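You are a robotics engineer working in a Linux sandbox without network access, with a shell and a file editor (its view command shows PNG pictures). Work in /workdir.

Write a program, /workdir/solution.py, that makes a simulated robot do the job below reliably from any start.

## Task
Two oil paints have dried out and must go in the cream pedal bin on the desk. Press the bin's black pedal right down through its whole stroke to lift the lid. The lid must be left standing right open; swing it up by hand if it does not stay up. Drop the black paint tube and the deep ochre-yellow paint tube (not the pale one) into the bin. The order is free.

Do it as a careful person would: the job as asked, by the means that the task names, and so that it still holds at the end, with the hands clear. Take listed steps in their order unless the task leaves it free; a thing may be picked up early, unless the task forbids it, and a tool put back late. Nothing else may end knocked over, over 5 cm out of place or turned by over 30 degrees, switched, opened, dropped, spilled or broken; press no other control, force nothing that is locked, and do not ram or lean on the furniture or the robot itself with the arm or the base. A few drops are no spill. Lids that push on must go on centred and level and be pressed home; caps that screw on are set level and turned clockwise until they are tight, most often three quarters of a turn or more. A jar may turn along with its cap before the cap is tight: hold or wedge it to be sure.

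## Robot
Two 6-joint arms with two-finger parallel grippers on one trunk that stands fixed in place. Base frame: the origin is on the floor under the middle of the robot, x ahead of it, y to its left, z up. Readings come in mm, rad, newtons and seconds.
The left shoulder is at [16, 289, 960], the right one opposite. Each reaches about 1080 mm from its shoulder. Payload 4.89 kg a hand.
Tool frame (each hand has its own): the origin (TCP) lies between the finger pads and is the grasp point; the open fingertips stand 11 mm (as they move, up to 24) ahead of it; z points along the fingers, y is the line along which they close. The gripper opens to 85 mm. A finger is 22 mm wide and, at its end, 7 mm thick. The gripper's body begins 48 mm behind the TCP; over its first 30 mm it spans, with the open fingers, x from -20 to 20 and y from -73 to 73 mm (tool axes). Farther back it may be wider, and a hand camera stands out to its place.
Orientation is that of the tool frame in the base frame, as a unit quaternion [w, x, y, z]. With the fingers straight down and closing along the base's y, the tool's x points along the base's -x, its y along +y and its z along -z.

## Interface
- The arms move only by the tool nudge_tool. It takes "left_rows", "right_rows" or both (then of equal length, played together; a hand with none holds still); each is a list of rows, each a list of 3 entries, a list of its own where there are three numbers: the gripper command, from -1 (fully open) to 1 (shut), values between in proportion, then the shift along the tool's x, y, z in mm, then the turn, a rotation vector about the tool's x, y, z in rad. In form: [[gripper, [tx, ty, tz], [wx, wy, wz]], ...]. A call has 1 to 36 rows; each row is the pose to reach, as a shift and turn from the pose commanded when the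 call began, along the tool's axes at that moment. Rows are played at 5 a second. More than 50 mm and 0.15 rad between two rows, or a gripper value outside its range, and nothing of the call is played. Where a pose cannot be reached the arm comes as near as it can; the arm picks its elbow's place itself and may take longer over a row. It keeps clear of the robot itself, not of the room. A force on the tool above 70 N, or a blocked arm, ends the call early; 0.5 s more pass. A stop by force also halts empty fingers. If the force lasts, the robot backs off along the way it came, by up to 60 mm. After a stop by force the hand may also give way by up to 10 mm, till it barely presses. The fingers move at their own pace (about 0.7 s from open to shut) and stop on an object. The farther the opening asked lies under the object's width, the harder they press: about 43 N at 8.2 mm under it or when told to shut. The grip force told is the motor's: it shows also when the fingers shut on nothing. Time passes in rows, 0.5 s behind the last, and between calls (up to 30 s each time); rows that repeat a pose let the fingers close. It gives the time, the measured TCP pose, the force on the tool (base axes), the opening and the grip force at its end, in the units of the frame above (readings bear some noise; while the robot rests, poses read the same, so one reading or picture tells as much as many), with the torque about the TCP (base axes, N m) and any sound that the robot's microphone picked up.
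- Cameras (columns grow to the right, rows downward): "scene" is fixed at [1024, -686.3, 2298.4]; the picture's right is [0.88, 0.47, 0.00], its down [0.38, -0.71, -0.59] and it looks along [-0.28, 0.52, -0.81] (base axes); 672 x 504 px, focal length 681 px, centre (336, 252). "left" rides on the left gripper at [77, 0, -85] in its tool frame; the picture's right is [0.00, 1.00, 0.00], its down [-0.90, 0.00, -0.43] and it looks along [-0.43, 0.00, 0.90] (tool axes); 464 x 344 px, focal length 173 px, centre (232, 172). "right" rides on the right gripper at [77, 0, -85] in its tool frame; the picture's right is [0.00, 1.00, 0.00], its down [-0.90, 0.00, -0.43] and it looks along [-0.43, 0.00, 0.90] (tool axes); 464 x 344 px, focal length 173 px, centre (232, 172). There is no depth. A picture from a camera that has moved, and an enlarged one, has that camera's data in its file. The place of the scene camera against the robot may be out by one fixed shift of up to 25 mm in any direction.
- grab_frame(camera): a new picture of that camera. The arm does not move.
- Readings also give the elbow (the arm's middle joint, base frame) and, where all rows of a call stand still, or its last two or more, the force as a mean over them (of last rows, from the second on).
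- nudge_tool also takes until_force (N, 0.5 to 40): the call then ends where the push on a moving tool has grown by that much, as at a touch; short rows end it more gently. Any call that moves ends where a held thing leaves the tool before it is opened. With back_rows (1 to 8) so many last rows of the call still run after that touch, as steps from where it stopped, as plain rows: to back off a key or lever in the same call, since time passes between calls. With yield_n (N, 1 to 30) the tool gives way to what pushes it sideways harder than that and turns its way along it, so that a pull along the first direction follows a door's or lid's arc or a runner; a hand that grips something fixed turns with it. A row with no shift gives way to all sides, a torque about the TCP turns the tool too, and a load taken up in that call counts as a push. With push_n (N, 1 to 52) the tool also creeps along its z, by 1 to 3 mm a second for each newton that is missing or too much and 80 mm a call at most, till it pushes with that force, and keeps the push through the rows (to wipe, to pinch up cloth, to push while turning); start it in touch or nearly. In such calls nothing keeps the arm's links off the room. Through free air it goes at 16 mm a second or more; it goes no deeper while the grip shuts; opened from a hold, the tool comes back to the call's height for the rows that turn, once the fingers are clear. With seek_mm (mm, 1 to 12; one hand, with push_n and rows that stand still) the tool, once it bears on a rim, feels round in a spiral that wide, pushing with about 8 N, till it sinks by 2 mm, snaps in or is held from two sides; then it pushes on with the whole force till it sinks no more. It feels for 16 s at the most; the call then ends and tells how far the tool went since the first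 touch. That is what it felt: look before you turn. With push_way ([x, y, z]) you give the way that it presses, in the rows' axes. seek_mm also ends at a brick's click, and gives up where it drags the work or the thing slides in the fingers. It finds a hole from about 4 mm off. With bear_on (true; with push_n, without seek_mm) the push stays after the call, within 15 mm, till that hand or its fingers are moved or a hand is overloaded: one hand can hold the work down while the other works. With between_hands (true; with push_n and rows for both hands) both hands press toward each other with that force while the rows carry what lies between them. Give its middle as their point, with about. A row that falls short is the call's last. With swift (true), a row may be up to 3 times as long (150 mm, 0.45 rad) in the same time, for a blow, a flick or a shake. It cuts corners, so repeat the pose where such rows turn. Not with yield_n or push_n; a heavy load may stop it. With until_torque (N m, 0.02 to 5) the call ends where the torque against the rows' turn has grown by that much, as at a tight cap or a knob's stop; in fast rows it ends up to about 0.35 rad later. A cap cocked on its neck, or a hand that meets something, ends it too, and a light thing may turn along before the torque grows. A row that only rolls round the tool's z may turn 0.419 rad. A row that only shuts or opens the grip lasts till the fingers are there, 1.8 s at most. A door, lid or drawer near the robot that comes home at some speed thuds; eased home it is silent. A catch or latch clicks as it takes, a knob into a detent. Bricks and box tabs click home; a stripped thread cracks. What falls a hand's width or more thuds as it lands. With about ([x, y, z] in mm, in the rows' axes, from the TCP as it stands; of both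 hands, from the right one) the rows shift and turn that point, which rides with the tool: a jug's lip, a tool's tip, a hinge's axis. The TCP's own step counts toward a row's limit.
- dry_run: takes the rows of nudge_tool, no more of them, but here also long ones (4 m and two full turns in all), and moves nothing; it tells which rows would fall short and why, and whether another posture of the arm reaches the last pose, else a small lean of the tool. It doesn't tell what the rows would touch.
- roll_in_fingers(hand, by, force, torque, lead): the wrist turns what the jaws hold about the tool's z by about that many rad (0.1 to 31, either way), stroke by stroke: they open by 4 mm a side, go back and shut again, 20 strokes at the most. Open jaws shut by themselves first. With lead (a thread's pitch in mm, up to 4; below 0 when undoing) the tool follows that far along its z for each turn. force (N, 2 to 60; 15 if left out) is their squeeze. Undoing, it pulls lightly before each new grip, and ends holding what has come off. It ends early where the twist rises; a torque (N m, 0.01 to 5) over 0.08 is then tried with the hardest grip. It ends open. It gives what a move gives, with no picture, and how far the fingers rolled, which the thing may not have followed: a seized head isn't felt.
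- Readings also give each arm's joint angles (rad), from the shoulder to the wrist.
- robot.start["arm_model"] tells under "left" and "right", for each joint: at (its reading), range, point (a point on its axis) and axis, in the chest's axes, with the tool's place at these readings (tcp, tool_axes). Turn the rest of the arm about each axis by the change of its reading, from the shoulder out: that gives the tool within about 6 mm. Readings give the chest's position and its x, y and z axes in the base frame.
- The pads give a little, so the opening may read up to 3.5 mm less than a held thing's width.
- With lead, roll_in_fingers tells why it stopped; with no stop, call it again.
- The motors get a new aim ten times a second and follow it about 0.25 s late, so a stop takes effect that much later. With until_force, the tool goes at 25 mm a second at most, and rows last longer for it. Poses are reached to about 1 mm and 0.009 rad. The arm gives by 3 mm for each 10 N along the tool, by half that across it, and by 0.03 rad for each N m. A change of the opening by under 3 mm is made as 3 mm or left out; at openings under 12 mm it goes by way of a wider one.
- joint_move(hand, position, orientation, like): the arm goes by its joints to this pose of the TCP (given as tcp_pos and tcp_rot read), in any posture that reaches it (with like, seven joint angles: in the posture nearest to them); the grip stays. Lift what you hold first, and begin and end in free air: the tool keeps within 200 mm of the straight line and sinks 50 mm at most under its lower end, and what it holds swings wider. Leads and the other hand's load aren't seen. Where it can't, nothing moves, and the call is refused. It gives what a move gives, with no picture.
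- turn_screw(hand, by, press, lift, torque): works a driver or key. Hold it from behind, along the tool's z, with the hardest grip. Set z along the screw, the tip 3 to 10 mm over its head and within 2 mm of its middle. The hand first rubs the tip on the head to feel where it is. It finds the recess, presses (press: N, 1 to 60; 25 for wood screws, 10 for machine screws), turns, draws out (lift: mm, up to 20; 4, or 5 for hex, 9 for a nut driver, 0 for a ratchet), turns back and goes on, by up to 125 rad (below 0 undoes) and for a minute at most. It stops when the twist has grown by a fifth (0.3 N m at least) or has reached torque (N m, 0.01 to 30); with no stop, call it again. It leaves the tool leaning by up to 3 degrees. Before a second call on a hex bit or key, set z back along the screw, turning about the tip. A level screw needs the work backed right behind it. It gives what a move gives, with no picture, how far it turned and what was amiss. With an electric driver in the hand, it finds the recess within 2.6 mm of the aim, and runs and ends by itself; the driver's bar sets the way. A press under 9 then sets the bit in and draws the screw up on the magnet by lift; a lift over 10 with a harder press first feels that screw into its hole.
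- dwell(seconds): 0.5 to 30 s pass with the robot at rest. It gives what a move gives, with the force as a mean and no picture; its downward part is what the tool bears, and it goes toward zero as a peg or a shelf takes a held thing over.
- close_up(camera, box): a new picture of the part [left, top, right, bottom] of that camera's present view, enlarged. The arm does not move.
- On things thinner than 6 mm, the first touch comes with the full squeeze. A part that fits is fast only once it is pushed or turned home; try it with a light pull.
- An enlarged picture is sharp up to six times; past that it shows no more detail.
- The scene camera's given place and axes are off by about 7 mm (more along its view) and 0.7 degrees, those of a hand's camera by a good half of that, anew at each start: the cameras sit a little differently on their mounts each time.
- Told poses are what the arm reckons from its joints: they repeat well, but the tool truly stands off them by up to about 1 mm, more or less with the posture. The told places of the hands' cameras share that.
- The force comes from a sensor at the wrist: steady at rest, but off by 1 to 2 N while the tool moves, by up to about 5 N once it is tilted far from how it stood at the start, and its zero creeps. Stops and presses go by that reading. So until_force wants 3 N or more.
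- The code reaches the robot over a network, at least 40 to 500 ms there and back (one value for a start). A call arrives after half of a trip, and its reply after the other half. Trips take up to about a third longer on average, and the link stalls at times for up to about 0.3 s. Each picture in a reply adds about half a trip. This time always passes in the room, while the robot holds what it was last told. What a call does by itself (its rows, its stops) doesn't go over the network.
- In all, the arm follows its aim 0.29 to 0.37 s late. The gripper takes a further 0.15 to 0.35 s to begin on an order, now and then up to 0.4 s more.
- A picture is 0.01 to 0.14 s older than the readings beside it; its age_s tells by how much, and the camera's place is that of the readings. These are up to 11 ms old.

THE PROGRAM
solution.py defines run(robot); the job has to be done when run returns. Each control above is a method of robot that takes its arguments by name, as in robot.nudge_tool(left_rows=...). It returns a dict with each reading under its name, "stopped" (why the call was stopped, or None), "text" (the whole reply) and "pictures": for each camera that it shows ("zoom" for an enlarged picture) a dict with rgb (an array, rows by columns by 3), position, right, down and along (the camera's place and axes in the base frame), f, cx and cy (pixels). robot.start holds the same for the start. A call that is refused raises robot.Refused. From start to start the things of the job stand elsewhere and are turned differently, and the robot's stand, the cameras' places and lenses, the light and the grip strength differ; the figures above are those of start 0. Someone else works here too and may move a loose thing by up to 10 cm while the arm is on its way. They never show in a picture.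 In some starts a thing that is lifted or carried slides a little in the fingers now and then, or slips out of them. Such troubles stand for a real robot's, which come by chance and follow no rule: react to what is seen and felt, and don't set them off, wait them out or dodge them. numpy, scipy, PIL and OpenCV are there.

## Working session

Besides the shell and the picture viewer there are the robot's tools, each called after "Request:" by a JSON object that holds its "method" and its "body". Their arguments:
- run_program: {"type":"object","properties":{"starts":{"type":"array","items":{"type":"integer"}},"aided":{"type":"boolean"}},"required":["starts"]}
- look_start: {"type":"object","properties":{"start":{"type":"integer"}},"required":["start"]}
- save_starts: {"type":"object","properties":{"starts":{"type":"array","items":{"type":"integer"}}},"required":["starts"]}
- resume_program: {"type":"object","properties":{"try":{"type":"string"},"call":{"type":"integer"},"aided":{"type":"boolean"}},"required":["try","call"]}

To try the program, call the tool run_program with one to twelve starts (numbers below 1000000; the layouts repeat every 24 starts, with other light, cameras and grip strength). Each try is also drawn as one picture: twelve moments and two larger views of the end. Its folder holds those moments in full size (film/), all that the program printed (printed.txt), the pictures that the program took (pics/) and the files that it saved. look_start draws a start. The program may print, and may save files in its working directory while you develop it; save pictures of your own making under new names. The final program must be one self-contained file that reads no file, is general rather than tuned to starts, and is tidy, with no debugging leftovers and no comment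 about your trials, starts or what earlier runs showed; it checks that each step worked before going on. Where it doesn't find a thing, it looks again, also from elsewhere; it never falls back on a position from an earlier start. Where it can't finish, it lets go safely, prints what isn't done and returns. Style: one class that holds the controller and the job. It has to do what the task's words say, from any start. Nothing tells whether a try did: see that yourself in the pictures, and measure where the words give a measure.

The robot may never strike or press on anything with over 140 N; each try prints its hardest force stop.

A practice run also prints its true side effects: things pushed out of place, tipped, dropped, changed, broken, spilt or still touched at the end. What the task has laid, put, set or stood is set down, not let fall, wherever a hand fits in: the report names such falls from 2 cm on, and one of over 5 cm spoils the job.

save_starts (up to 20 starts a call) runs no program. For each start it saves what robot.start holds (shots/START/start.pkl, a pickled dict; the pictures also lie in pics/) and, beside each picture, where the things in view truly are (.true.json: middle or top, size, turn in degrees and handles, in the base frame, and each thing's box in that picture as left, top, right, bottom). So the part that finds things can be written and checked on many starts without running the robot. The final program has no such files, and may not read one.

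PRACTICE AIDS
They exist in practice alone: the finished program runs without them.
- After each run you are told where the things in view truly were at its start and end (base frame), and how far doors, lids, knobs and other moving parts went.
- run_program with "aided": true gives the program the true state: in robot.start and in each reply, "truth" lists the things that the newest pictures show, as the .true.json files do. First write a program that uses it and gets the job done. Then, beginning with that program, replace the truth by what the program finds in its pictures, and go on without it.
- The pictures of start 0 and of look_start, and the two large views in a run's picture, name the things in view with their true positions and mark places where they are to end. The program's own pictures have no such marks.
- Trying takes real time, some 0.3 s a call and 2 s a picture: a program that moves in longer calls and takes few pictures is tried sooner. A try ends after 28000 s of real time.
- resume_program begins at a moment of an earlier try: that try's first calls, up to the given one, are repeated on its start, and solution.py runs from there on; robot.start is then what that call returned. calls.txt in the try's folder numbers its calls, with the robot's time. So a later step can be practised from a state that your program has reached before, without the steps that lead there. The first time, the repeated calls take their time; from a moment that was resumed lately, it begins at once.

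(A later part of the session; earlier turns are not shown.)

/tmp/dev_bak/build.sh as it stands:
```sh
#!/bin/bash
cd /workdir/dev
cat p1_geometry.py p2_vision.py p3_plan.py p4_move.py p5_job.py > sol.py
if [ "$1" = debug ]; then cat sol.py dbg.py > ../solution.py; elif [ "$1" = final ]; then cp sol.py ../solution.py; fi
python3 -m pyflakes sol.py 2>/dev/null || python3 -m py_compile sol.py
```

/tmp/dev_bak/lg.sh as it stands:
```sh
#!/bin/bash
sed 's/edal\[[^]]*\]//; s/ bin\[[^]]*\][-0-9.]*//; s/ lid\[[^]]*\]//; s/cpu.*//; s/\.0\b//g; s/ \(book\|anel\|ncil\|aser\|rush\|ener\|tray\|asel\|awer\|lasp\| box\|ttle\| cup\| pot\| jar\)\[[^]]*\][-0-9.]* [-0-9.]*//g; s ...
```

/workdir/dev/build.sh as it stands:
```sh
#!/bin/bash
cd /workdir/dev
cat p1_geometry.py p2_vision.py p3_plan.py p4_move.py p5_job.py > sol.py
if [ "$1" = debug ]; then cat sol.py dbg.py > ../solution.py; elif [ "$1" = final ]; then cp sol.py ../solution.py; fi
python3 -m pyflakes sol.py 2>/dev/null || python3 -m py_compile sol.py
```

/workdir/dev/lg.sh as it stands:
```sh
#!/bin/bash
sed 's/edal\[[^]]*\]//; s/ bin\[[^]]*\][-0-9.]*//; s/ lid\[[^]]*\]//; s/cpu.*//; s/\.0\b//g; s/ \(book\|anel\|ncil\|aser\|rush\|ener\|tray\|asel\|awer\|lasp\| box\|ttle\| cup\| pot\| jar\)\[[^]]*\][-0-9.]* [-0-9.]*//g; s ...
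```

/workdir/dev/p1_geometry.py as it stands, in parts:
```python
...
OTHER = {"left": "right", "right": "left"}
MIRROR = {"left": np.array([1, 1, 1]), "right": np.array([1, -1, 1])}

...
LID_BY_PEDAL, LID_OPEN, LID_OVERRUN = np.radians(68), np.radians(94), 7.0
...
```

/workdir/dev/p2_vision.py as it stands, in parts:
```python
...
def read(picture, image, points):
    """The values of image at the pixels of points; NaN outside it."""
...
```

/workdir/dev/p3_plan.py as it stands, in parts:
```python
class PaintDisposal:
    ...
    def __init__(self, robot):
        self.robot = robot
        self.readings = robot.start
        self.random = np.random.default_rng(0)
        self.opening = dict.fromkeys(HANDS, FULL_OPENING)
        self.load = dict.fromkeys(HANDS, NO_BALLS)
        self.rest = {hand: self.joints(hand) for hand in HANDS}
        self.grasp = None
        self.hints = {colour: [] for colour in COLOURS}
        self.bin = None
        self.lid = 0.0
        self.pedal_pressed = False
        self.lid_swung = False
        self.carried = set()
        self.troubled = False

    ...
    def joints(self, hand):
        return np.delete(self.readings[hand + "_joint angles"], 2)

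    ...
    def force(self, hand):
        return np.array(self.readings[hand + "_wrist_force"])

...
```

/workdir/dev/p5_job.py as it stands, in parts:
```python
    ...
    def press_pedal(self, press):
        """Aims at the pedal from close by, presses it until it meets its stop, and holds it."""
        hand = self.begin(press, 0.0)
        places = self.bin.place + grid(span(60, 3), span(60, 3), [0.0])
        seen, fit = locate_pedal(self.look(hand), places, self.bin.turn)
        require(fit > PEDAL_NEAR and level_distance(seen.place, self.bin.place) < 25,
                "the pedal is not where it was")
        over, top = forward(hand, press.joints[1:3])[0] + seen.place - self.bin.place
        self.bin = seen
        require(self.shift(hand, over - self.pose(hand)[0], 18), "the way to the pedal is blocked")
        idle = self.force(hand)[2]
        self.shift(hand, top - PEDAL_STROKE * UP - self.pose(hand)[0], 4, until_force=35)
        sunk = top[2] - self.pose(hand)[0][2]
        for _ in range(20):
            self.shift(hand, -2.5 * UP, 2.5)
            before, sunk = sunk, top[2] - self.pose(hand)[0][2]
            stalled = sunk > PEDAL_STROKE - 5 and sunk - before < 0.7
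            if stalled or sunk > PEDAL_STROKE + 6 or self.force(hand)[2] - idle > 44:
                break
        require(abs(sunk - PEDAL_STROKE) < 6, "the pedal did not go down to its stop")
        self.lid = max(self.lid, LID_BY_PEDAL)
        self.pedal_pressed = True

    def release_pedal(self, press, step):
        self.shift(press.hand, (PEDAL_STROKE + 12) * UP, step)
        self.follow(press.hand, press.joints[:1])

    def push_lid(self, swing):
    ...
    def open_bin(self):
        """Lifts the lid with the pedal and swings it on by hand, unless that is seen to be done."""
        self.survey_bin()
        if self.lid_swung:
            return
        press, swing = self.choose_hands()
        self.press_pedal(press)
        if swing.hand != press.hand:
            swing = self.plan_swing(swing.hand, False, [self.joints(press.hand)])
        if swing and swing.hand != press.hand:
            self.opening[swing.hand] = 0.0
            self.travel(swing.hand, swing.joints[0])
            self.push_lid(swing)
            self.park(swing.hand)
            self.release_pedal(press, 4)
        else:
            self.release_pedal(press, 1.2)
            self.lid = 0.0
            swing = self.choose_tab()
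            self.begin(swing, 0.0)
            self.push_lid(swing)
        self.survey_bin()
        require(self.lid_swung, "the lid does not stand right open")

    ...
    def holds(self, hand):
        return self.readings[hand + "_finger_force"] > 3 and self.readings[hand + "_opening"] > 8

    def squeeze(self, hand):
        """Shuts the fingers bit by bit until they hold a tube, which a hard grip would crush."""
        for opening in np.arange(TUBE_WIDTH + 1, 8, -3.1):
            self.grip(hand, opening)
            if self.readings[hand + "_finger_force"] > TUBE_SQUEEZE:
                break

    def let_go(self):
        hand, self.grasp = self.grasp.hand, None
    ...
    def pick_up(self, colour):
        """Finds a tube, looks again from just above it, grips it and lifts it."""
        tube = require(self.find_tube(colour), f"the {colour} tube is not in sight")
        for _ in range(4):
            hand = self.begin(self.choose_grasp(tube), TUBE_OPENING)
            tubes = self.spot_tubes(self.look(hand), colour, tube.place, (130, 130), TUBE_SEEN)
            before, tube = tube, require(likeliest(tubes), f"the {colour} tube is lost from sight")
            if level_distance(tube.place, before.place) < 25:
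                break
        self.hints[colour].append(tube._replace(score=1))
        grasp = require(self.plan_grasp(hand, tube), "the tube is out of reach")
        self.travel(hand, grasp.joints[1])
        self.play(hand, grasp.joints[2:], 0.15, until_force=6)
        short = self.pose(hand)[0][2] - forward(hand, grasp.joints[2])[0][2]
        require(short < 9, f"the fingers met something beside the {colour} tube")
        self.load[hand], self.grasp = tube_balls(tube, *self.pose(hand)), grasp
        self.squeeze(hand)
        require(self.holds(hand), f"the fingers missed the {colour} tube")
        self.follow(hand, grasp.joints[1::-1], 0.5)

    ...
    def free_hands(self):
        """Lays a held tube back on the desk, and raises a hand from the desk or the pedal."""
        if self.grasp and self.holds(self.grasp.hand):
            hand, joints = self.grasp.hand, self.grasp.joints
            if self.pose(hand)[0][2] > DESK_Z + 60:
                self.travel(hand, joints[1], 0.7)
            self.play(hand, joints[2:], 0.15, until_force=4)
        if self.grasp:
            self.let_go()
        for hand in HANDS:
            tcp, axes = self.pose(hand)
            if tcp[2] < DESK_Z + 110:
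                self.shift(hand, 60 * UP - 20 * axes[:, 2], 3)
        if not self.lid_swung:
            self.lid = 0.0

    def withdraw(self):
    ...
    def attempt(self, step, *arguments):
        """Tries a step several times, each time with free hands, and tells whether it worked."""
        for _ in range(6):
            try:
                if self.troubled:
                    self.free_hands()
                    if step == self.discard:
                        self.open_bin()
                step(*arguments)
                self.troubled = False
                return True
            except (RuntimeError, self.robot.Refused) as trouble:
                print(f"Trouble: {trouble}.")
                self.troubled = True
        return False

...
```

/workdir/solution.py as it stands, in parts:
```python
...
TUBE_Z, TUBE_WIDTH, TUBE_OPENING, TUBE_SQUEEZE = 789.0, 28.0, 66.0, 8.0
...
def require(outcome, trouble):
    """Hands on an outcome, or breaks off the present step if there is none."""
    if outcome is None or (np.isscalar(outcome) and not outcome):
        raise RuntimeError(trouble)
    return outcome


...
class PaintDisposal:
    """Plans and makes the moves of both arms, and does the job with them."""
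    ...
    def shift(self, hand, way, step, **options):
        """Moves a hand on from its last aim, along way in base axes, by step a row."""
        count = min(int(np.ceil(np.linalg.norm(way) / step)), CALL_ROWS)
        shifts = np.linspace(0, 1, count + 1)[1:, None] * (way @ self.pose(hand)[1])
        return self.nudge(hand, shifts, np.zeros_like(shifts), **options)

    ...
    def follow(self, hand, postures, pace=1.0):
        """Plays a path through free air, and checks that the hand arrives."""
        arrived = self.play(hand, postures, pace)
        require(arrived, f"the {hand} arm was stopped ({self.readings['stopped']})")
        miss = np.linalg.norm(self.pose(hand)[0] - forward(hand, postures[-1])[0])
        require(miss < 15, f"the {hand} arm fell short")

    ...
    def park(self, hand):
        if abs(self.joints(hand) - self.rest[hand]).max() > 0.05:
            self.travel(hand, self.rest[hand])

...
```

```bash
cd /workdir; ls runs | tail -10; head -c 300 solution.py; dev/lg.sh runs/016_start20 | sed -n '/pick_up black/,$p' | grep -v 'mouth_share\|locate_pedal\|locate_bin' | cut -c1-130 | grep -B6 -A5 '!!'; for d in runs/016_*; do echo $d $(grep -h 'area_in_bin' $d/log.txt | awk '{print $3}') "|" $(grep -h mouth_share $d/log.txt | awk '{print $2}') "| ped" $(grep -h locate_pedal $d/log.txt | sed 's/.*fit //; s/ cpu.*//') "| bin" $(grep -h locate_bin $d/log.txt | sed 's/.*fit //; s/ cpu.*//'); done
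```

```text
015_start8
015_start9
016_start16
016_start17
016_start18
016_start19
016_start20
016_start21
016_start22
016_start23
"""Open the pedal bin on the desk and drop the black and the ochre paint tube into it.

Lengths are in mm and angles in rad. Places are in the base frame, unless they are said to be in
the tool's frame or in the bin's (x towards the pedal, origin on the floor under its middle).
"""
from collections   #25 t75.7 l rows3 p[789.7, 224.9, 843.5] F[-0.4, -0.6, 1.1] o66.2/0.1 
  #26 t78.4 l rows7 p[790.3, 224.3, 804.7] F[0.4, 0, 1.6] o66.2/0 
  #27 t80.4 l rows2 p[790.2, 224.3, 804.6] F[0.6, 0.1, 1.7] o29.2/0 
  #28 t81.8 l rows2 p[790.3, 224.2, 804.6] F[1, -0.3, 2] o28.1/4.8 
  #29 t83.4 l rows2 p[790.2, 224.2, 804.8] F[0.9, -0.4, 1.9] o26.3/12.6 
  #30 t85.5 l rows7 p[789.6, 226.4, 912.5] F[-0.5, -1.1, 0.9] o22.7/0.1 STOP7 the held thing left the tool
!! pick_up the left arm was stopped (STOP7 the held thing left the tool)
free_hands
  #31 t87.5 l rows2 p[789.6, 226.4, 912.2] F[-0.6, -1.3, 0.5] o66.2/0.1 
survey_bin
  #32 t91.2 l rows13 p[563.5, 59.5, 1339.5] F[1.2, -0.7, 1.3] o85.3/0 
  #33 look left |  -0  94 tube[825, 228, 786]79    tube[911, -313, 792]-10 
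--
  #62 t168.1 r rows2 p[903.8, -313.1, 809.5] F[0, 1.3, 5.6] o24.8/1.4 
  #63 t174.2 r rows2 p[903.2, -313.6, 810.3] F[-2.4, 0.1, 8] o21.2/3.1 
  #64 t180.4 r rows2 p[903.4, -314, 811.2] F[-3.5, -1, 8.4] o19.4/6 
  #65 t186.6 r rows2 p[903.4, -314.1, 811.4] F[-3, -0.1, 8.8] o15.5/3.2 
  #66 t192.9 r rows2 p[903.7, -314.1, 811.8] F[-2.8, -0.1, 9.2] o11.9/3.2 
  #67 t194.2 r rows6 p[899.7, -313, 855.1] F[-0.6, 0.2, -0.2] o9.7/0.1 STOP3 the held thing left the tool
!! pick_up the right arm was stopped (STOP3 the held thing left the tool)
free_hands
  #68 t196.4 r rows2 p[899.8, -313, 855] F[-0.2, 0.1, -0.2] o65.5/0.1 
  #69 t202.8 r rows27 p[896.1, -313.2, 934.6] F[-0.1, 0.1, -0.3] o65.5/0.1 
survey_bin
  #70 t207.2 r rows17 p[393.3, -474.1, 1296.9] F[-0.2, 0.1, -0.1] o65.5/0.2 
runs/016_start16 4132 664 | 0.00 1.00 1.00 1.00 0.99 1.00 1.00 | ped 0.11 0.72 0.63 0.56 0.70 | bin 0.50 0.48 0.47 0.54
runs/016_start17 3684 276 | 0.00 1.00 1.00 1.00 1.00 1.00 1.00 | ped 0.65 0.64 0.41 0.61 0.66 | bin 0.74 0.38 0.59 0.53
runs/016_start18 3388 752 | 0.00 1.00 1.00 1.00 0.85 1.00 1.00 | ped 0.65 0.64 0.41 0.57 0.52 | bin 0.57 0.70 0.64 0.62
runs/016_start19 3860 764 | 0.00 1.00 0.99 1.00 1.00 1.00 1.00 | ped 0.71 0.67 0.50 0.42 0.62 | bin 0.50 0.49 0.55 0.64
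runs/016_start20 5664 468 | 0.00 1.00 1.00 1.00 1.00 1.00 1.00 1.00 1.00 | ped 0.69 0.71 0.56 0.66 0.64 0.71 0.71 | bin 0.68 0.48 0.42 0.39 0.46 0.45
runs/016_start21 4076 896 | 0.00 1.00 1.00 1.00 1.00 1.00 1.00 | ped 0.65 0.66 0.49 0.66 0.64 | bin 0.65 0.36 0.50 0.45
runs/016_start22 4128 728 | 0.00 1.00 1.00 1.00 0.98 1.00 1.00 | ped 0.31 0.70 0.51 0.70 0.60 | bin 0.63 0.55 0.74 0.72
runs/016_start23 3856 812 | 0.00 1.00 1.00 1.00 1.00 1.00 1.00 | ped 0.26 0.68 0.43 0.60 0.66 | bin 0.31 0.55 0.74 0.59
```

```bash
cd /workdir; dev/lg.sh runs/016_start20 | sed -n '/pick_up ochre/,$p' | grep -v 'mouth_share\|locate_pedal\|locate_bin' | cut -c1-130 | head -64; ls runs/016_start20/look*; cd dev; python3 lk.py 3 $(ls ../runs/016_start20/look0[5-8]*.pkl | tail -9)
```

```text
pick_up ochre
find_tube ochre
  #52 look scene |  -0  94 tube[861, -88, 810]-56    tube[911, -313, 792]-10 
    locate_tubes ochre [1140, -240] -75 0.05; [416, -648] -165 0.05; 
  #53 t144.8 l rows17 p[374.1, 478.8, 1294.7] F[0.4, -0.3, 1.1] o85.3/0 
  #54 t148.2 r rows12 p[810.8, -361.2, 1115.4] F[-1.1, 0.4, 0] o85.3/0.1 
  #55 look right |  -0  94 tube[861, -88, 810]-56    tube[911, -313, 792]-10 
    locate_tubes ochre [920, -320] -15 0.65; [1204, -428] 75 0.10; 
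  #56 t151.9 r rows8 p[890.5, -313.7, 920.3] F[-0.3, 0.5, 0.4] o66.2/0 
  #57 look right |  -0  94 tube[861, -88, 810]-56    tube[911, -313, 792]-10 
    locate_tubes ochre [922, -316] -8 0.66; [1008, -318] -172 0.00; 
  #58 t155.1 r rows3 p[901.7, -313.5, 846] F[-0.3, 0, 0.3] o66.2/0 
  #59 t157.9 r rows7 p[903.4, -313.4, 808.7] F[-1.6, 0.4, 5.5] o67/1.2 
  #60 t159.9 r rows2 p[903.8, -313.3, 810.2] F[0, 2, 6.7] o31/1.6 
  #61 t161.9 r rows2 p[904, -312.9, 809.5] F[0, 1.9, 6.1] o28.1/1.1 
  #62 t168.1 r rows2 p[903.8, -313.1, 809.5] F[0, 1.3, 5.6] o24.8/1.4 
  #63 t174.2 r rows2 p[903.2, -313.6, 810.3] F[-2.4, 0.1, 8] o21.2/3.1 
  #64 t180.4 r rows2 p[903.4, -314, 811.2] F[-3.5, -1, 8.4] o19.4/6 
  #65 t186.6 r rows2 p[903.4, -314.1, 811.4] F[-3, -0.1, 8.8] o15.5/3.2 
  #66 t192.9 r rows2 p[903.7, -314.1, 811.8] F[-2.8, -0.1, 9.2] o11.9/3.2 
  #67 t194.2 r rows6 p[899.7, -313, 855.1] F[-0.6, 0.2, -0.2] o9.7/0.1 STOP3 the held thing left the tool
!! pick_up the right arm was stopped (STOP3 the held thing left the tool)
free_hands
  #68 t196.4 r rows2 p[899.8, -313, 855] F[-0.2, 0.1, -0.2] o65.5/0.1 
  #69 t202.8 r rows27 p[896.1, -313.2, 934.6] F[-0.1, 0.1, -0.3] o65.5/0.1 
survey_bin
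  #70 t207.2 r rows17 p[393.3, -474.1, 1296.9] F[-0.2, 0.1, -0.1] o65.5/0.2 
  #71 t210.7 l rows12 p[525.3, 93.5, 1304.1] F[1, -1.1, 1.7] o85.3/0 
  #72 look left |  -0  94 tube[861, -88, 810]-56    tube[975, -329, 792]-18 
    locate_tubes ochre [1148, 128] 105 0.18; [1124, -708] 120 0.10; 
pick_up ochre
find_tube ochre
  #73 look scene |  -0  94 tube[861, -88, 810]-56    tube[975, -329, 792]-18 
    locate_tubes ochre [988, -348] -15 0.42; [1140, -236] -75 0.05; 
  #74 t217.7 l rows11 p[377.2, 478.8, 1292.9] F[0.2, -0.9, 0.3] o85.3/0.1 
  #75 t221.1 r rows12 p[746.5, -374.1, 1071.4] F[-1.4, 0.8, -1.1] o85.3/0 
  #76 look right |  -0  94 tube[861, -88, 810]-56    tube[975, -329, 792]-18 
    locate_tubes ochre [986, -336] -15 0.46; [1226, -428] 75 0.10; 
  #77 t225 r rows9 p[954.3, -329.3, 920] F[-0.2, 0.5, 0.3] o66.2/0.1 
  #78 look right |  -0  94 tube[861, -88, 810]-56    tube[975, -329, 792]-18 
    locate_tubes ochre [984, -334] -23 0.63; [1116, -386] 165 0.01; 
  #79 t228.1 r rows3 p[963.1, -325.4, 845.9] F[-0.6, 0.3, -0.4] o66.2/0 
  #80 t230.9 r rows8 p[964.8, -326.4, 806.1] F[-0.6, 0.3, -0.1] o66.2/0 
  #81 t232.9 r rows2 p[964.8, -326.4, 806.1] F[-0.6, 0.3, -0.2] o29.9/2.8 
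  #82 t234.7 r rows2 p[964.8, -326.4, 806.2] F[-0.3, 0.4, 0.3] o28.8/9.6 
  #83 t237.1 r rows7 p[956.2, -324.5, 920] F[-0.4, 0.4, -1.3] o28.8/8.7 
drop_in
  #84 t245.3 r rows34 p[779.4, -84.6, 1201.3] F[-0.6, 0.1, -0.1] o28.4/8.2 
  #85 look right |  -0  94 tube[861, -88, 810]-56    tube[791, -78, 1186]28 
  #86 t247.9 r rows2 p[779.5, -84.5, 1201.2] F[-0.5, -0.1, 0.3] o65.9/0  heard: thud
lies_in_bin ochre
  #87 t252.5 r rows18 p[706.4, -20.9, 1236.1] F[0, 0.9, -0.5] o85.3/0.1 
  #88 look right |  -0  94 tube[862, -87, 810]-57    tube[757, -96, 809]-161 
  #89 look right |  -0  94 tube[862, -87, 810]-57    tube[757, -96, 809]-161 
    area_in_bin ochre 468 
survey_bin
  #90 t258.4 r rows19 p[490.7, -443, 1316.5] F[0.1, 0.3, 0.3] o85.3/0.1 
  #91 t260.6 r rows6 p[394.6, -475.5, 1297.8] F[0.4, -0.2, 0.4] o85.3/0.1 
  #92 t263.8 l rows11 p[547.3, 129.9, 1309] F[0.9, -1.4, 2] o85.3/0.1 
  #93 look left |  -0  94 tube[862, -87, 810]-57    tube[757, -96, 809]-161 
  #94 t267.6 l rows11 p[376.2, 479.3, 1293.8] F[0.4, -1, 0.5] o85.3/0 
runs/016_start20/look001.pkl
runs/016_start20/look004.pkl
runs/016_start20/look007.pkl
runs/016_start20/look019.pkl
runs/016_start20/look020.pkl
runs/016_start20/look022.pkl
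runs/016_start20/look024.pkl
runs/016_start20/look033.pkl
runs/016_start20/look034.pkl
runs/016_start20/look036.pkl
runs/016_start20/look038.pkl
runs/016_start20/look046.pkl
runs/016_start20/look050.pkl
runs/016_start20/look051.pkl
runs/016_start20/look052.pkl
runs/016_start20/look055.pkl
runs/016_start20/look057.pkl
runs/016_start20/look072.pkl
runs/016_start20/look073.pkl
runs/016_start20/look076.pkl
runs/016_start20/look078.pkl
runs/016_start20/look085.pkl
runs/016_start20/look088.pkl
runs/016_start20/look089.pkl
runs/016_start20/look093.pkl
```

View /workdir/dev/v.png

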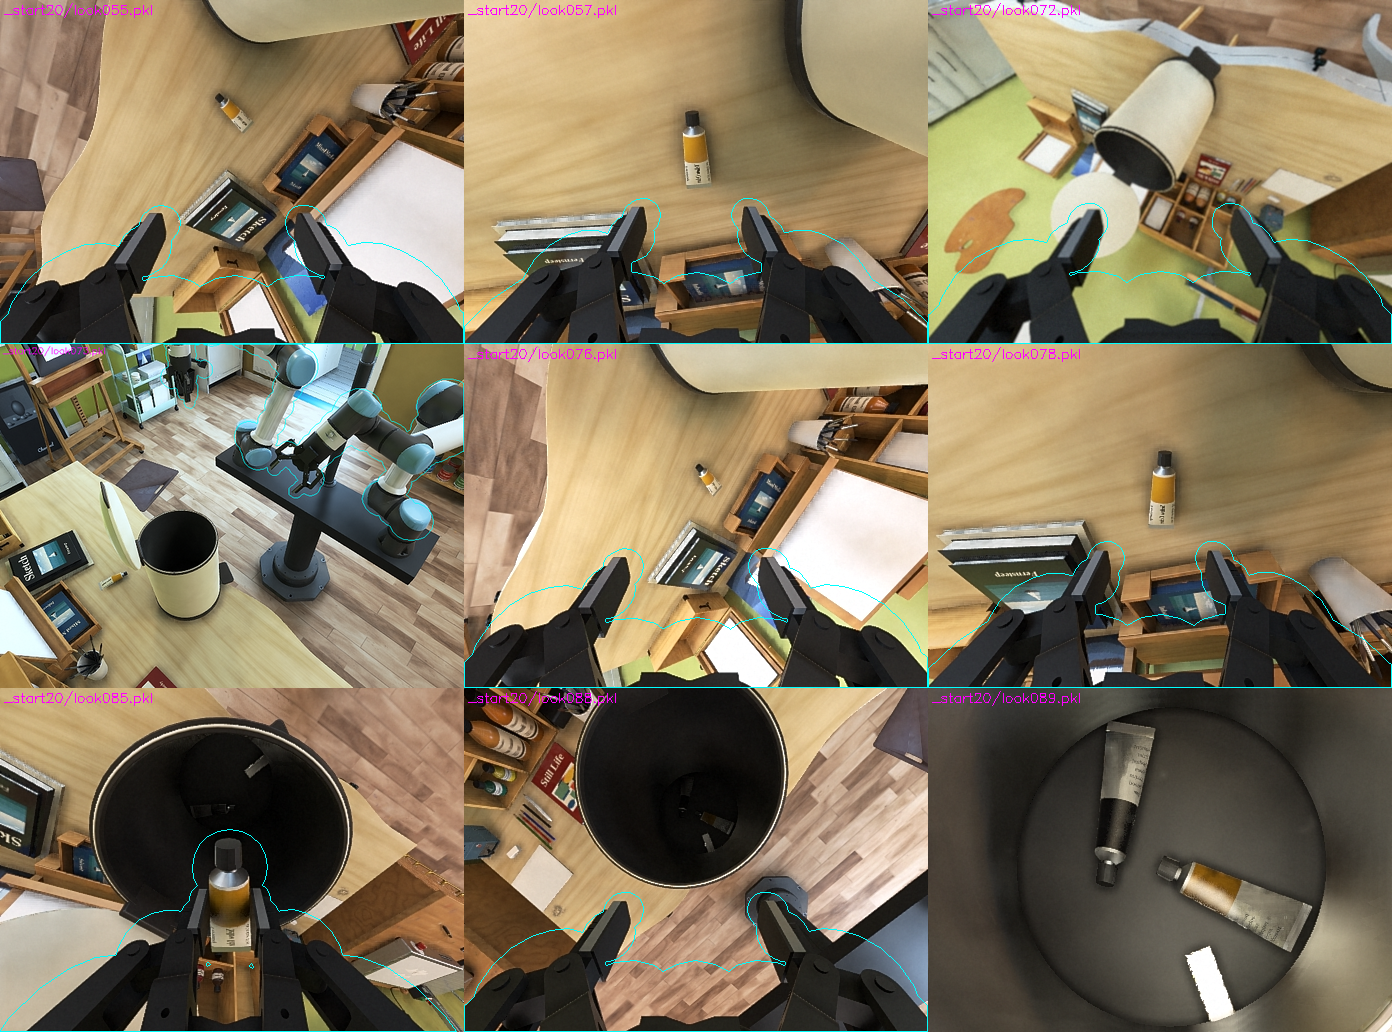

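```bash
cd /workdir; cat > dev/grips.py <<'E'
import re,glob,sys
for d in sorted(sum([glob.glob('/workdir/runs/'+g) for g in sys.argv[1:]],[]),key=lambda d:(d.split('_')[0],int(d.split('start')[1]))):
    L=open(d+'/log.txt').read().splitlines();out=[];cur=None
    for l in L:
        if l.startswith('pick_up'):cur=[l.split()[1][0]];out.append(cur);state=0
        m=re.search(r'rows(\d+) p\[.*?, .*?, (.*?)\] F.* o([\d.]+)/([\d.]+)(.*)',l)
        if m and cur is not None:
            o,f=float(m[3]),float(m[4])
            if o<40 and m[1]=='2' and float(m[2])<830:
                if f>.9 or 'left the' in m[5]:cur.append(f"{o:.0f}/{f:.0f}"+('x' if 'left the' in m[5] else ''))
            elif o<40 and 'left the' in m[5]:cur.append(f"SLIP@{float(m[2]):.0f}");cur=None
            elif o<40:cur.append(f"^{f:.0f}")
        if l.startswith(('lies_in','free_hands','recover')):cur=None
    print(d[14:],' | '.join(' '.join(c) for c in out))
E
python3 dev/grips.py '012_*' '015_*' '016_*'
```

```text
012_start0 b 30/1 29/11 ^11 ^8 | o 28/5 26/13 SLIP@877 | o 27/2 26/13 ^12 ^13
012_start1 b 26/0x 22/11 SLIP@885 | b | b 22/13 ^12 ^13 | o 30/2 26/0x 23/17 ^16 ^16
012_start2 b 29/10 ^10 ^9 | o 28/9 SLIP@914 | o 28/4 26/11 ^11 ^10
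012_start3 b 28/8 ^9 ^9 | o 28/10 ^10 ^9
012_start4 b 28/6 28/11 ^11 ^11 ^10 | o 28/6 28/10 ^10 ^10
012_start5 b 30/1 27/5 25/14 ^14 ^14 | o 27/4 25/13 ^13 ^13
012_start6 b 29/1 29/9 ^9 ^9 ^8 | o 30/1 29/10 ^11 ^10 ^10
012_start7 b 30/2 29/10 ^10 ^10 | o 28/5 26/10 ^10 ^10
015_start8 b | b 28/10 SLIP@872 | b 29/10 ^10 ^10 | o 28/10 ^10 ^8
015_start9 b 30/3 30/12 ^11 ^11 | o 29/9 ^8 ^8 ^8
015_start10 b 28/8 ^8 ^8 | o 28/8 ^7 ^7 ^7
015_start11 b 29/7 28/13 ^13 ^12 | o 28/5 27/9 ^10 ^10
015_start12 b 29/12 ^12 ^11 | o 28/5 26/13 ^13 ^10
015_start13 b 28/4 26/11 ^11 ^10 | o 29/10 ^10 ^10
015_start14 b 28/9 ^10 ^10 | o 28/13 ^12 ^12 ^12
015_start15 b 28/8 26/12 SLIP@909 | b 26/12 ^11 ^12 | o 30/0x 26/2 26/13 SLIP@912 | o 25/11 ^10 ^11
016_start16 b 28/7 26/13 ^13 ^13 | o 28/10 ^9 ^10
016_start17 b 28/6 25/8 22/14 ^14 ^14 | o 28/9 ^9 ^9
016_start18 b 29/8 26/12 ^13 ^13 | o 29/7 26/14 ^13 ^14
016_start19 b 28/10 ^10 ^10 | o 26/0x 25/10 ^9 ^9
016_start20 b 28/5 26/13 SLIP@912 | b 28/5 27/13 ^13 ^14 | o 31/2 28/1 25/1 21/3 19/6 16/3 12/3 SLIP@855 | o 30/3 29/10 ^9 ^8
016_start21 b 39/0x 28/11 ^11 ^11 | o 28/8 ^8 ^8
016_start22 b 28/5 27/12 ^12 ^12 | o 26/1x 26/9 ^9 ^9
016_start23 b 28/9 ^9 ^9 | o 28/9 ^10 ^9
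```

```bash
cd /workdir/dev; python3 - <<'E'
def sub(f,*pairs):
    s=open(f).read()
    for a,b in pairs:
        assert s.count(a)==1,(f,a,s.count(a))
        s=s.replace(a,b)
    open(f,'w').write(s)
sub('p5_job.py',
('''            if self.readings[hand + "_finger_force"] > TUBE_SQUEEZE:
                break
''','''            if self.readings[hand + "_finger_force"] > TUBE_SQUEEZE:
                return True
        return False
'''),
('''        self.squeeze(hand)
        require(self.holds(hand), f"the fingers missed the {colour} tube")
''','''        require(self.squeeze(hand), f"the fingers missed the {colour} tube")
'''))
E
./build.sh debug; cat > faults.py <<'E'

# ---- fault injection for the fallback paths
_lb = locate_bin
def locate_bin(picture, near=None, reach=130, free_height=False):
    out = _lb(picture, near, reach, free_height)
    return (out[0], 0.0) if free_height else out
_lt = locate_tubes
def locate_tubes(picture, *a):
    return [] if picture["rgb"].shape[1] > 500 else _lt(picture, *a)
_n = {"drop": 0, "in": 0, "lid": 0}
_lg = PaintDisposal.let_go
def _let_go(self):
    _n["drop"] += 1
    if _n["drop"] == 1: raise RuntimeError("injected: mouth")
    _lg(self)
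PaintDisposal.let_go = _let_go
_li = PaintDisposal.lies_in_bin
def _lies(self, colour):
    _n["in"] += colour == "ochre"
    return _li(self, colour) and not (colour == "ochre" and _n["in"] <= 2)
PaintDisposal.lies_in_bin = _lies
_pl = PaintDisposal.push_lid
def _push(self, swing):
    _n["lid"] += 1
    if _n["lid"] == 1: raise RuntimeError("injected: swing")
    _pl(self, swing)
PaintDisposal.push_lid = _push
E
cat faults.py >> ../solution.py
```

```text
(no output)
```

Request:
{"method": "run_program", "body": {"starts": [24,30], "aided": true}}

```text
start 24: the program ran to its end; ended at 363 s after 150 calls; force stops 0; side effects: none; picture: runs/017_start24/film.png
truly, at the start (base frame, mm): rag bin pedal middle [660.0, 50.0, 819.0], turned to -0.0 degrees (shut 0.0, open 6.0); rag bin lid middle [809.0, 50.0, 1143.0], turned to -0.0 degrees (shut 0.0, open 94.0); oil paint tube middle [1004.0, 254.0, 792.0], turned 88.0 degrees; rag bin middle [810.0, 50.0, 952.0], turned -90.0 degrees; oil paint tube middle [843.0, -187.0, 792.0], turned -162.0 degrees
truly, at the end (base frame, mm): rag bin pedal middle [660.0, 51.0, 819.0], turned to -0.0 degrees (shut 0.0, open 6.0); rag bin lid middle [958.0, 50.0, 1254.0], turned to 94.0 degrees (shut 0.0, open 94.0); oil paint tube middle [766.0, 57.0, 810.0], turned 83.0 degrees; rag bin middle [810.0, 50.0, 952.0], turned -90.0 degrees; oil paint tube middle [871.0, 87.0, 816.0], turned 110.0 degrees
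truly, parts that move: rag bin pedal turns from 0 (shut) to 6 (open) degrees: -0 at the start, -0 to 6.5 on the way, -0 at the end; rag bin lid turns from 0 (shut) to 94 (open) degrees: -0 at the start, -0 to 94 on the way, 94 at the end; desk first upper drawer slides from 0 (shut) to 336 (open) mm: 0 at the start, 0 to 0 on the way, 0 at the end; desk first lower drawer slides from 0 (shut) to 336 (open) mm: 0 at the start, 0 to 0 on the way, 0 at the end; desk second upper drawer slides from 0 (shut) to 336 (open) mm: 0 at the start, 0 to 0 on the way, 0 at the end; desk second lower drawer slides from 0 (shut) to 336 (open) mm: 0 at the start, 0 to 0 on the way, 0 at the end; table easel drawer slides from 0 (shut) to 120 (open) mm: 110 at the start, 110 to 110 on the way, 110 at the end
Trouble: injected: swing.
Trouble: the left arm was stopped (stopped in row 5 (left hand): the held thing left the tool; the commanded pose is now the measured one).
Trouble: injected: mouth.
Trouble: the left arm was stopped (stopped in row 6 (left hand): the held thing left the tool; the commanded pose is now the measured one).
Trouble: the right arm was stopped (stopped in row 7 (right hand): the held thing left the tool; the commanded pose is now the measured one).
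Trouble: the ochre tube is not seen in the bin.
The job is done.

start 30: the program ran to its end; ended at 365 s after 144 calls; force stops 0; side effects: none; picture: runs/017_start30/film.png
truly, at the start (base frame, mm): rag bin pedal middle [780.0, 15.0, 819.0], turned to -0.0 degrees (shut 0.0, open 6.0); rag bin lid middle [828.0, -126.0, 1143.0], turned to -0.0 degrees (shut 0.0, open 94.0); oil paint tube middle [668.0, 169.0, 792.0], turned 21.0 degrees; rag bin middle [828.0, -127.0, 952.0], turned -161.0 degrees; oil paint tube middle [953.0, -437.0, 792.0], turned -2.0 degrees
truly, at the end (base frame, mm): rag bin pedal middle [782.0, -4.0, 819.0], turned to -0.0 degrees (shut 0.0, open 6.0); rag bin lid middle [927.0, -265.0, 1254.0], turned to 94.0 degrees (shut 0.0, open 94.0); oil paint tube middle [870.0, -127.0, 816.0], turned -23.0 degrees; rag bin middle [855.0, -135.0, 952.0], turned -151.0 degrees; oil paint tube middle [842.0, -220.0, 821.0], turned -2.0 degrees
truly, parts that move: rag bin pedal turns from 0 (shut) to 6 (open) degrees: -0 at the start, -0 to 6.5 on the way, -0 at the end; rag bin lid turns from 0 (shut) to 94 (open) degrees: -0 at the start, -0 to 94 on the way, 94 at the end; desk first upper drawer slides from 0 (shut) to 336 (open) mm: 0 at the start, 0 to 0 on the way, 0 at the end; desk first lower drawer slides from 0 (shut) to 336 (open) mm: 0 at the start, 0 to 0 on the way, 0 at the end; table easel drawer slides from 0 (shut) to 120 (open) mm: 110 at the start, 110 to 110 on the way, 110 at the end; desk second lower drawer slides from 0 (shut) to 336 (open) mm: 0 at the start, 0 to 0 on the way, 0 at the end
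Trouble: injected: swing.
Trouble: injected: mouth.
Trouble: the ochre tube is not seen in the bin.
Trouble: the ochre tube is not in sight.
The job is done.
```

```bash
cd /workdir; python3 dev/grips.py '017_*'; sed 's/cpu.*//; s/\.0\b//g; s/ tube\[[^]]*\][-0-9.]*//g; s/edal\[[^]]*\]//; s/ lid\[[^]]*\]//' runs/017_start30/log.txt | grep -v 'locate_tubes' | cut -c1-150 | head -75
```

```text
017_start24 b 29/0x 25/12 SLIP@889 | b 25/10 SLIP@914 | b 26/12 ^12 ^10 | o 28/9 ^10 SLIP@1076 | o 29/12 ^11 ^10 ^9
017_start30 b 30/2 29/10 ^10 ^10 | b 29/1 29/10 ^9 ^9 | o 29/11 ^11 ^11 ^11 | o
survey_bin
  #1 look scene |  -0  -0   bin[828, -127, 952]-161  
    locate_bin [817, -116, 11] fit 0.53 
  #2 t2.8 r rows7 p[505.2, -51, 1422.5] F[0.7, -0.6, 1.8] o85.2/0.1 
  #3 look right |  -0  -0   bin[828, -127, 952]-161  
    locate_bin [823, -129, 0] fit 0.59 
    locate_pedal [823, -129, 0] 110 fit 0.54 
  #4 t8.8 r rows13 p[390.7, -490, 1291.8] F[0.5, -0.5, 0.1] o85.2/0 
  #5 t11.6 l rows10 p[702.5, 208.2, 1280.8] F[-0.7, -0.7, 0] o85.2/0 
  #6 look left |  -0  -0   bin[828, -127, 952]-161  
    locate_bin [837, -128, 0] fit 0.40 
    locate_pedal [837, -128, 0] 108 fit 0.66 
    mouth_share 0.00 
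press_pedal left
  #7 t19 l rows19 p[765.2, 51.8, 933.1] F[-0.4, 0.1, -0.7] o0/27.8 
  #8 t20 l rows1 p[762.7, 47.4, 923.2] F[0.1, 0.3, -0.1] o0/28.2 
  #9 look left |  -0  -0   bin[828, -127, 952]-161  
    locate_pedal [837, -131, 0] 108 fit 0.45 
  #10 t22 l rows4 p[777.4, 19.1, 870.4] F[0.1, 0.5, -0.5] o0/28.6 
  #11 t25.4 l rows13 p[777.3, 18.6, 825.4] F[-2.2, 0.4, 9.2] o0/28.3  heard: click
  #12 t26.5 l rows1 p[777.3, 18.3, 821.9] F[-1.4, -0.9, 7.3] o0/27.9 
  #13 t27.6 l rows1 p[777.4, 18.3, 820.9] F[-3.4, -0.7, 11.1] o0/27.7 
  #14 t28.6 l rows1 p[777.4, 18.4, 820.8] F[-3.9, -0.2, 14.7] o0/28.4 
  #15 t35 r rows21 p[789.9, -111.7, 1275.6] F[2.6, -0.1, 3.6] o0/32 
  #16 t36.8 r rows5 p[801.6, -128.6, 1276.2] F[3.3, 0, 3.8] o0/32.2 
free_hands
  #17 t42.9 l rows26 p[771.8, 30.1, 887.9] F[-0.4, -0.6, -0.7] o0/28.2 
survey_bin
  #18 t47.5 r rows19 p[656.9, -507.9, 1315.4] F[1.1, 0.3, 2] o0/32.6  heard: click, click, click
  #19 t50 r rows8 p[389.7, -488.9, 1292.8] F[0.1, -0.3, -0.1] o0/32.7  heard: thud
  #20 t53.2 l rows12 p[734.3, 180.9, 1306] F[0, 0, -1.1] o85.2/0 
  #21 look left |  -0  -0   bin[855, -136, 952]-151  
    locate_bin [851, -151, 0] fit 0.49 
    locate_pedal [851, -151, 0] 118.5 fit 0.67 
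    mouth_share 0.00 
press_pedal left
  #22 t59.7 l rows11 p[764.1, 17.9, 923.9] F[-0.1, 0.8, -0.4] o0/28.6 
  #23 look left |  -0  -0   bin[855, -136, 952]-151  
    locate_pedal [860, -145, 0] 118.5 fit 0.50 
  #24 t61.7 l rows4 p[784.7, -2.9, 869.7] F[-0.8, 0.5, -0.2] o0/28.5 
  #25 t65.1 l rows13 p[785.1, -2.8, 826.4] F[-0.5, -0.2, 9.1] o0/28.3  heard: click
  #26 t66.2 l rows1 p[785.3, -3, 821.9] F[-2.3, -1.7, 6.9] o0/28.8 
  #27 t67.3 l rows1 p[785.3, -3, 821.8] F[-3.6, -0.3, 10.7] o0/27.9 
  #28 t72.8 r rows21 p[852.4, -84.8, 1305.1] F[1.8, -0.3, 3.5] o0/32.5 
  #29 t75 r rows7 p[870.8, -105.4, 1298.1] F[2.8, 0, 4] o0/32 
push_lid right
  #30 t81.7 r rows13 p[943, -213.7, 1338.7] F[2.2, 1.4, 4.9] o0/31.7 stopped in row 12 (right hand): the force on the tool changed by as much as was a
  #31 t83.6 r rows5 p[915, -160.7, 1338.5] F[3.3, -0.5, 4] o0/31.8 
  #32 t88.5 r rows19 p[639.9, -343.9, 1332.1] F[1, -0.1, 1.9] o0/32.1 
  #33 t91.1 r rows9 p[389.7, -490.4, 1293.5] F[0.6, 0, 0.1] o0/32.1 
release_pedal left
  #34 t94.2 l rows11 p[785.1, -2.7, 863.5] F[0.2, 0.7, -0.7] o0/28 
  #35 t95.6 l rows3 p[764.5, 17.8, 924.3] F[-0.5, 0.1, -0.7] o0/27.8 
survey_bin
  #36 t98.7 l rows11 p[684.2, 130.7, 1320.8] F[-0.2, 0, -0.9] o85.2/0 
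  #37 look left |  -0  94   bin[855, -135, 952]-151  
    locate_bin [860, -152, 0] fit 0.61 
    locate_pedal [860, -152, 0] 118.5 fit 0.69 
    mouth_share 1.00 
pick_up black
find_tube black
  #38 look scene |  -0  94   bin[855, -135, 952]-151  
  #39 t105.1 l rows14 p[655, 142.2, 1124.9] F[0, -0.6, 0.1] o85.2/0.1 
  #40 look left |  -0  94   bin[855, -135, 952]-151  
  #41 t107.8 l rows6 p[664.8, 162.6, 919.4] F[-0.7, -0.4, -0.8] o66.4/0.1 
  #42 look left |  -0  94   bin[855, -135, 952]-151  
  #43 t110.5 l rows3 p[661, 163.5, 844.4] F[-0.3, -0.3, -1.2] o66.4/0.1 
  #44 t113 l rows7 p[661.3, 163.3, 804.9] F[0.4, 0.2, -0.8] o66.4/0.1 
  #45 t114.9 l rows2 p[661.3, 163.9, 804.6] F[0.2, 0.2, -1] o30/2 
  #46 t116.3 l rows2 p[661.3, 163.9, 804.7] F[0, -0.3, -0.4] o29.2/10 
  #47 t118.6 l rows7 p[663.1, 164.1, 919.1] F[-0.1, -0.3, -2] o29.2/9.9 
drop_in
  #48 t124.2 l rows22 p[841.6, -134.1, 1222.1] F[0, -0.4, -0.8] o29.2/9.8 
  #49 look left |  -0  94   bin[855, -135, 952]-151  
    mouth_share 1.00 
```

```bash
cd /workdir/dev; python3 - <<'E'
def sub(f,*pairs):
    s=open(f).read()
    for a,b in pairs:
        assert s.count(a)==1,(f,a,s.count(a))
        s=s.replace(a,b)
    open(f,'w').write(s)
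sub('p3_plan.py',("        self.grasp = None\n","        self.press = None\n        self.grasp = None\n"))
sub('p5_job.py',
('''        idle = self.force(hand)[2]
''','''        self.press, idle = press, self.force(hand)[2]
'''),
('''    def release_pedal(self, press, step):
        self.shift(press.hand,''','''    def release_pedal(self, step):
        """Takes the other hand from under the lid, then lets the pedal rise by step a row."""
        press, self.press = self.press, None
        self.park(OTHER[press.hand])
        self.shift(press.hand,'''),
('''        self.follow(press.hand, press.joints[:1])
''','''        self.lid = LID_OPEN if self.lid_swung else 0.0
        self.follow(press.hand, press.joints[:1])
'''),
('''            self.park(swing.hand)
            self.release_pedal(press, 4)
''','''            self.release_pedal(4)
'''),
('''            self.release_pedal(press, 1.2)
            self.lid = 0.0
''','''            self.release_pedal(1.2)
'''),
('''        if self.grasp and self.holds(self.grasp.hand):
''','''        if self.press:
            self.release_pedal(1.2)
        if self.grasp and self.holds(self.grasp.hand):
'''),
('''        if not self.lid_swung:
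            self.lid = 0.0
''',''),
("for _ in range(6):","for _ in range(ATTEMPTS):"))
sub('p1_geometry.py',('MIRROR = {','ATTEMPTS = 9\nMIRROR = {'))
E
./build.sh debug; cat faults.py >> ../solution.py; sed -n '/def open_bin/,/require(self.lid_swung/p' p5_job.py
```

```text
    def open_bin(self):
        """Lifts the lid with the pedal and swings it on by hand, unless that is seen to be done."""
        self.survey_bin()
        if self.lid_swung:
            return
        press, swing = self.choose_hands()
        self.press_pedal(press)
        if swing.hand != press.hand:
            swing = self.plan_swing(swing.hand, False, [self.joints(press.hand)])
        if swing and swing.hand != press.hand:
            self.opening[swing.hand] = 0.0
            self.travel(swing.hand, swing.joints[0])
            self.push_lid(swing)
            self.release_pedal(4)
        else:
            self.release_pedal(1.2)
            swing = self.choose_tab()
            self.begin(swing, 0.0)
            self.push_lid(swing)
        self.survey_bin()
        require(self.lid_swung, "the lid does not stand right open")
```

Request:
{"method": "run_program", "body": {"starts": [30,33], "aided": true}}

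```text
start 30: the program ran to its end; ended at 352 s after 138 calls; force stops 0; side effects: none; picture: runs/018_start30/film.png
truly, at the start (base frame, mm): rag bin pedal middle [780.0, 15.0, 819.0], turned to -0.0 degrees (shut 0.0, open 6.0); rag bin lid middle [828.0, -126.0, 1143.0], turned to -0.0 degrees (shut 0.0, open 94.0); oil paint tube middle [668.0, 169.0, 792.0], turned 21.0 degrees; rag bin middle [828.0, -127.0, 952.0], turned -161.0 degrees; oil paint tube middle [953.0, -437.0, 792.0], turned -2.0 degrees
truly, at the end (base frame, mm): rag bin pedal middle [780.0, 15.0, 819.0], turned to -0.0 degrees (shut 0.0, open 6.0); rag bin lid middle [876.0, -268.0, 1254.0], turned to 94.0 degrees (shut 0.0, open 94.0); oil paint tube middle [836.0, -121.0, 810.0], turned -75.0 degrees; rag bin middle [828.0, -127.0, 952.0], turned -161.0 degrees; oil paint tube middle [824.0, -198.0, 810.0], turned -6.0 degrees
truly, parts that move: rag bin pedal turns from 0 (shut) to 6 (open) degrees: -0 at the start, -0 to 6.5 on the way, -0 at the end; rag bin lid turns from 0 (shut) to 94 (open) degrees: -0 at the start, -0 to 94 on the way, 94 at the end; desk first upper drawer slides from 0 (shut) to 336 (open) mm: 0 at the start, 0 to 0 on the way, 0 at the end; desk first lower drawer slides from 0 (shut) to 336 (open) mm: 0 at the start, 0 to 0 on the way, 0 at the end; table easel drawer slides from 0 (shut) to 120 (open) mm: 110 at the start, 110 to 110 on the way, 110 at the end; desk second lower drawer slides from 0 (shut) to 336 (open) mm: 0 at the start, 0 to 0 on the way, 0 at the end
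Trouble: injected: swing.
Trouble: injected: mouth.
Trouble: the ochre tube is not seen in the bin.
Trouble: the ochre tube is not in sight.
The job is done.

start 33: the program ran to its end; ended at 322 s after 130 calls; force stops 0; side effects: none; picture: runs/018_start33/film.png
truly, at the start (base frame, mm): rag bin pedal middle [458.0, 662.0, 819.0], turned to -0.0 degrees (shut 0.0, open 6.0); rag bin lid middle [604.0, 634.0, 1143.0], turned to -0.0 degrees (shut 0.0, open 94.0); oil paint tube middle [394.0, 751.0, 792.0], turned -147.0 degrees; rag bin middle [605.0, 634.0, 952.0], turned -101.0 degrees; oil paint tube middle [986.0, 325.0, 792.0], turned 128.0 degrees
truly, at the end (base frame, mm): rag bin pedal middle [458.0, 662.0, 819.0], turned to -0.0 degrees (shut 0.0, open 6.0); rag bin lid middle [751.0, 605.0, 1254.0], turned to 94.0 degrees (shut 0.0, open 94.0); oil paint tube middle [622.0, 628.0, 816.0], turned -153.0 degrees; rag bin middle [605.0, 633.0, 952.0], turned -101.0 degrees; oil paint tube middle [536.0, 606.0, 816.0], turned -65.0 degrees
truly, parts that move: rag bin pedal turns from 0 (shut) to 6 (open) degrees: -0 at the start, -0 to 6.5 on the way, -0 at the end; rag bin lid turns from 0 (shut) to 94 (open) degrees: -0 at the start, -0 to 94 on the way, 94 at the end; desk first upper drawer slides from 0 (shut) to 336 (open) mm: 0 at the start, 0 to 0 on the way, 0 at the end; desk first lower drawer slides from 0 (shut) to 336 (open) mm: 0 at the start, 0 to 0 on the way, 0 at the end; desk second upper drawer slides from 0 (shut) to 336 (open) mm: 0 at the start, 0 to 0 on the way, 0 at the end; desk second lower drawer slides from 0 (shut) to 336 (open) mm: 0 at the start, 0 to 0 on the way, 0 at the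 end; pochade box clasp turns from 0 (shut) to 90 (open) degrees: -0 at the start, -0 to -0 on the way, -0 at the end; table easel drawer slides from 0 (shut) to 120 (open) mm: 110 at the start, 110 to 110 on the way, 110 at the end
Trouble: injected: swing.
Trouble: injected: mouth.
Trouble: the left arm was stopped (stopped in row 20 (left hand): the held thing left the tool; the commanded pose is now the measured one).
Trouble: the left arm was stopped (stopped in row 7 (left hand): the held thing left the tool; the commanded pose is now the measured one).
Trouble: the left arm was stopped (stopped in row 6 (left hand): the held thing left the tool; the commanded pose is now the measured one).
Trouble: the ochre tube is not seen in the bin.
The job is done.
```

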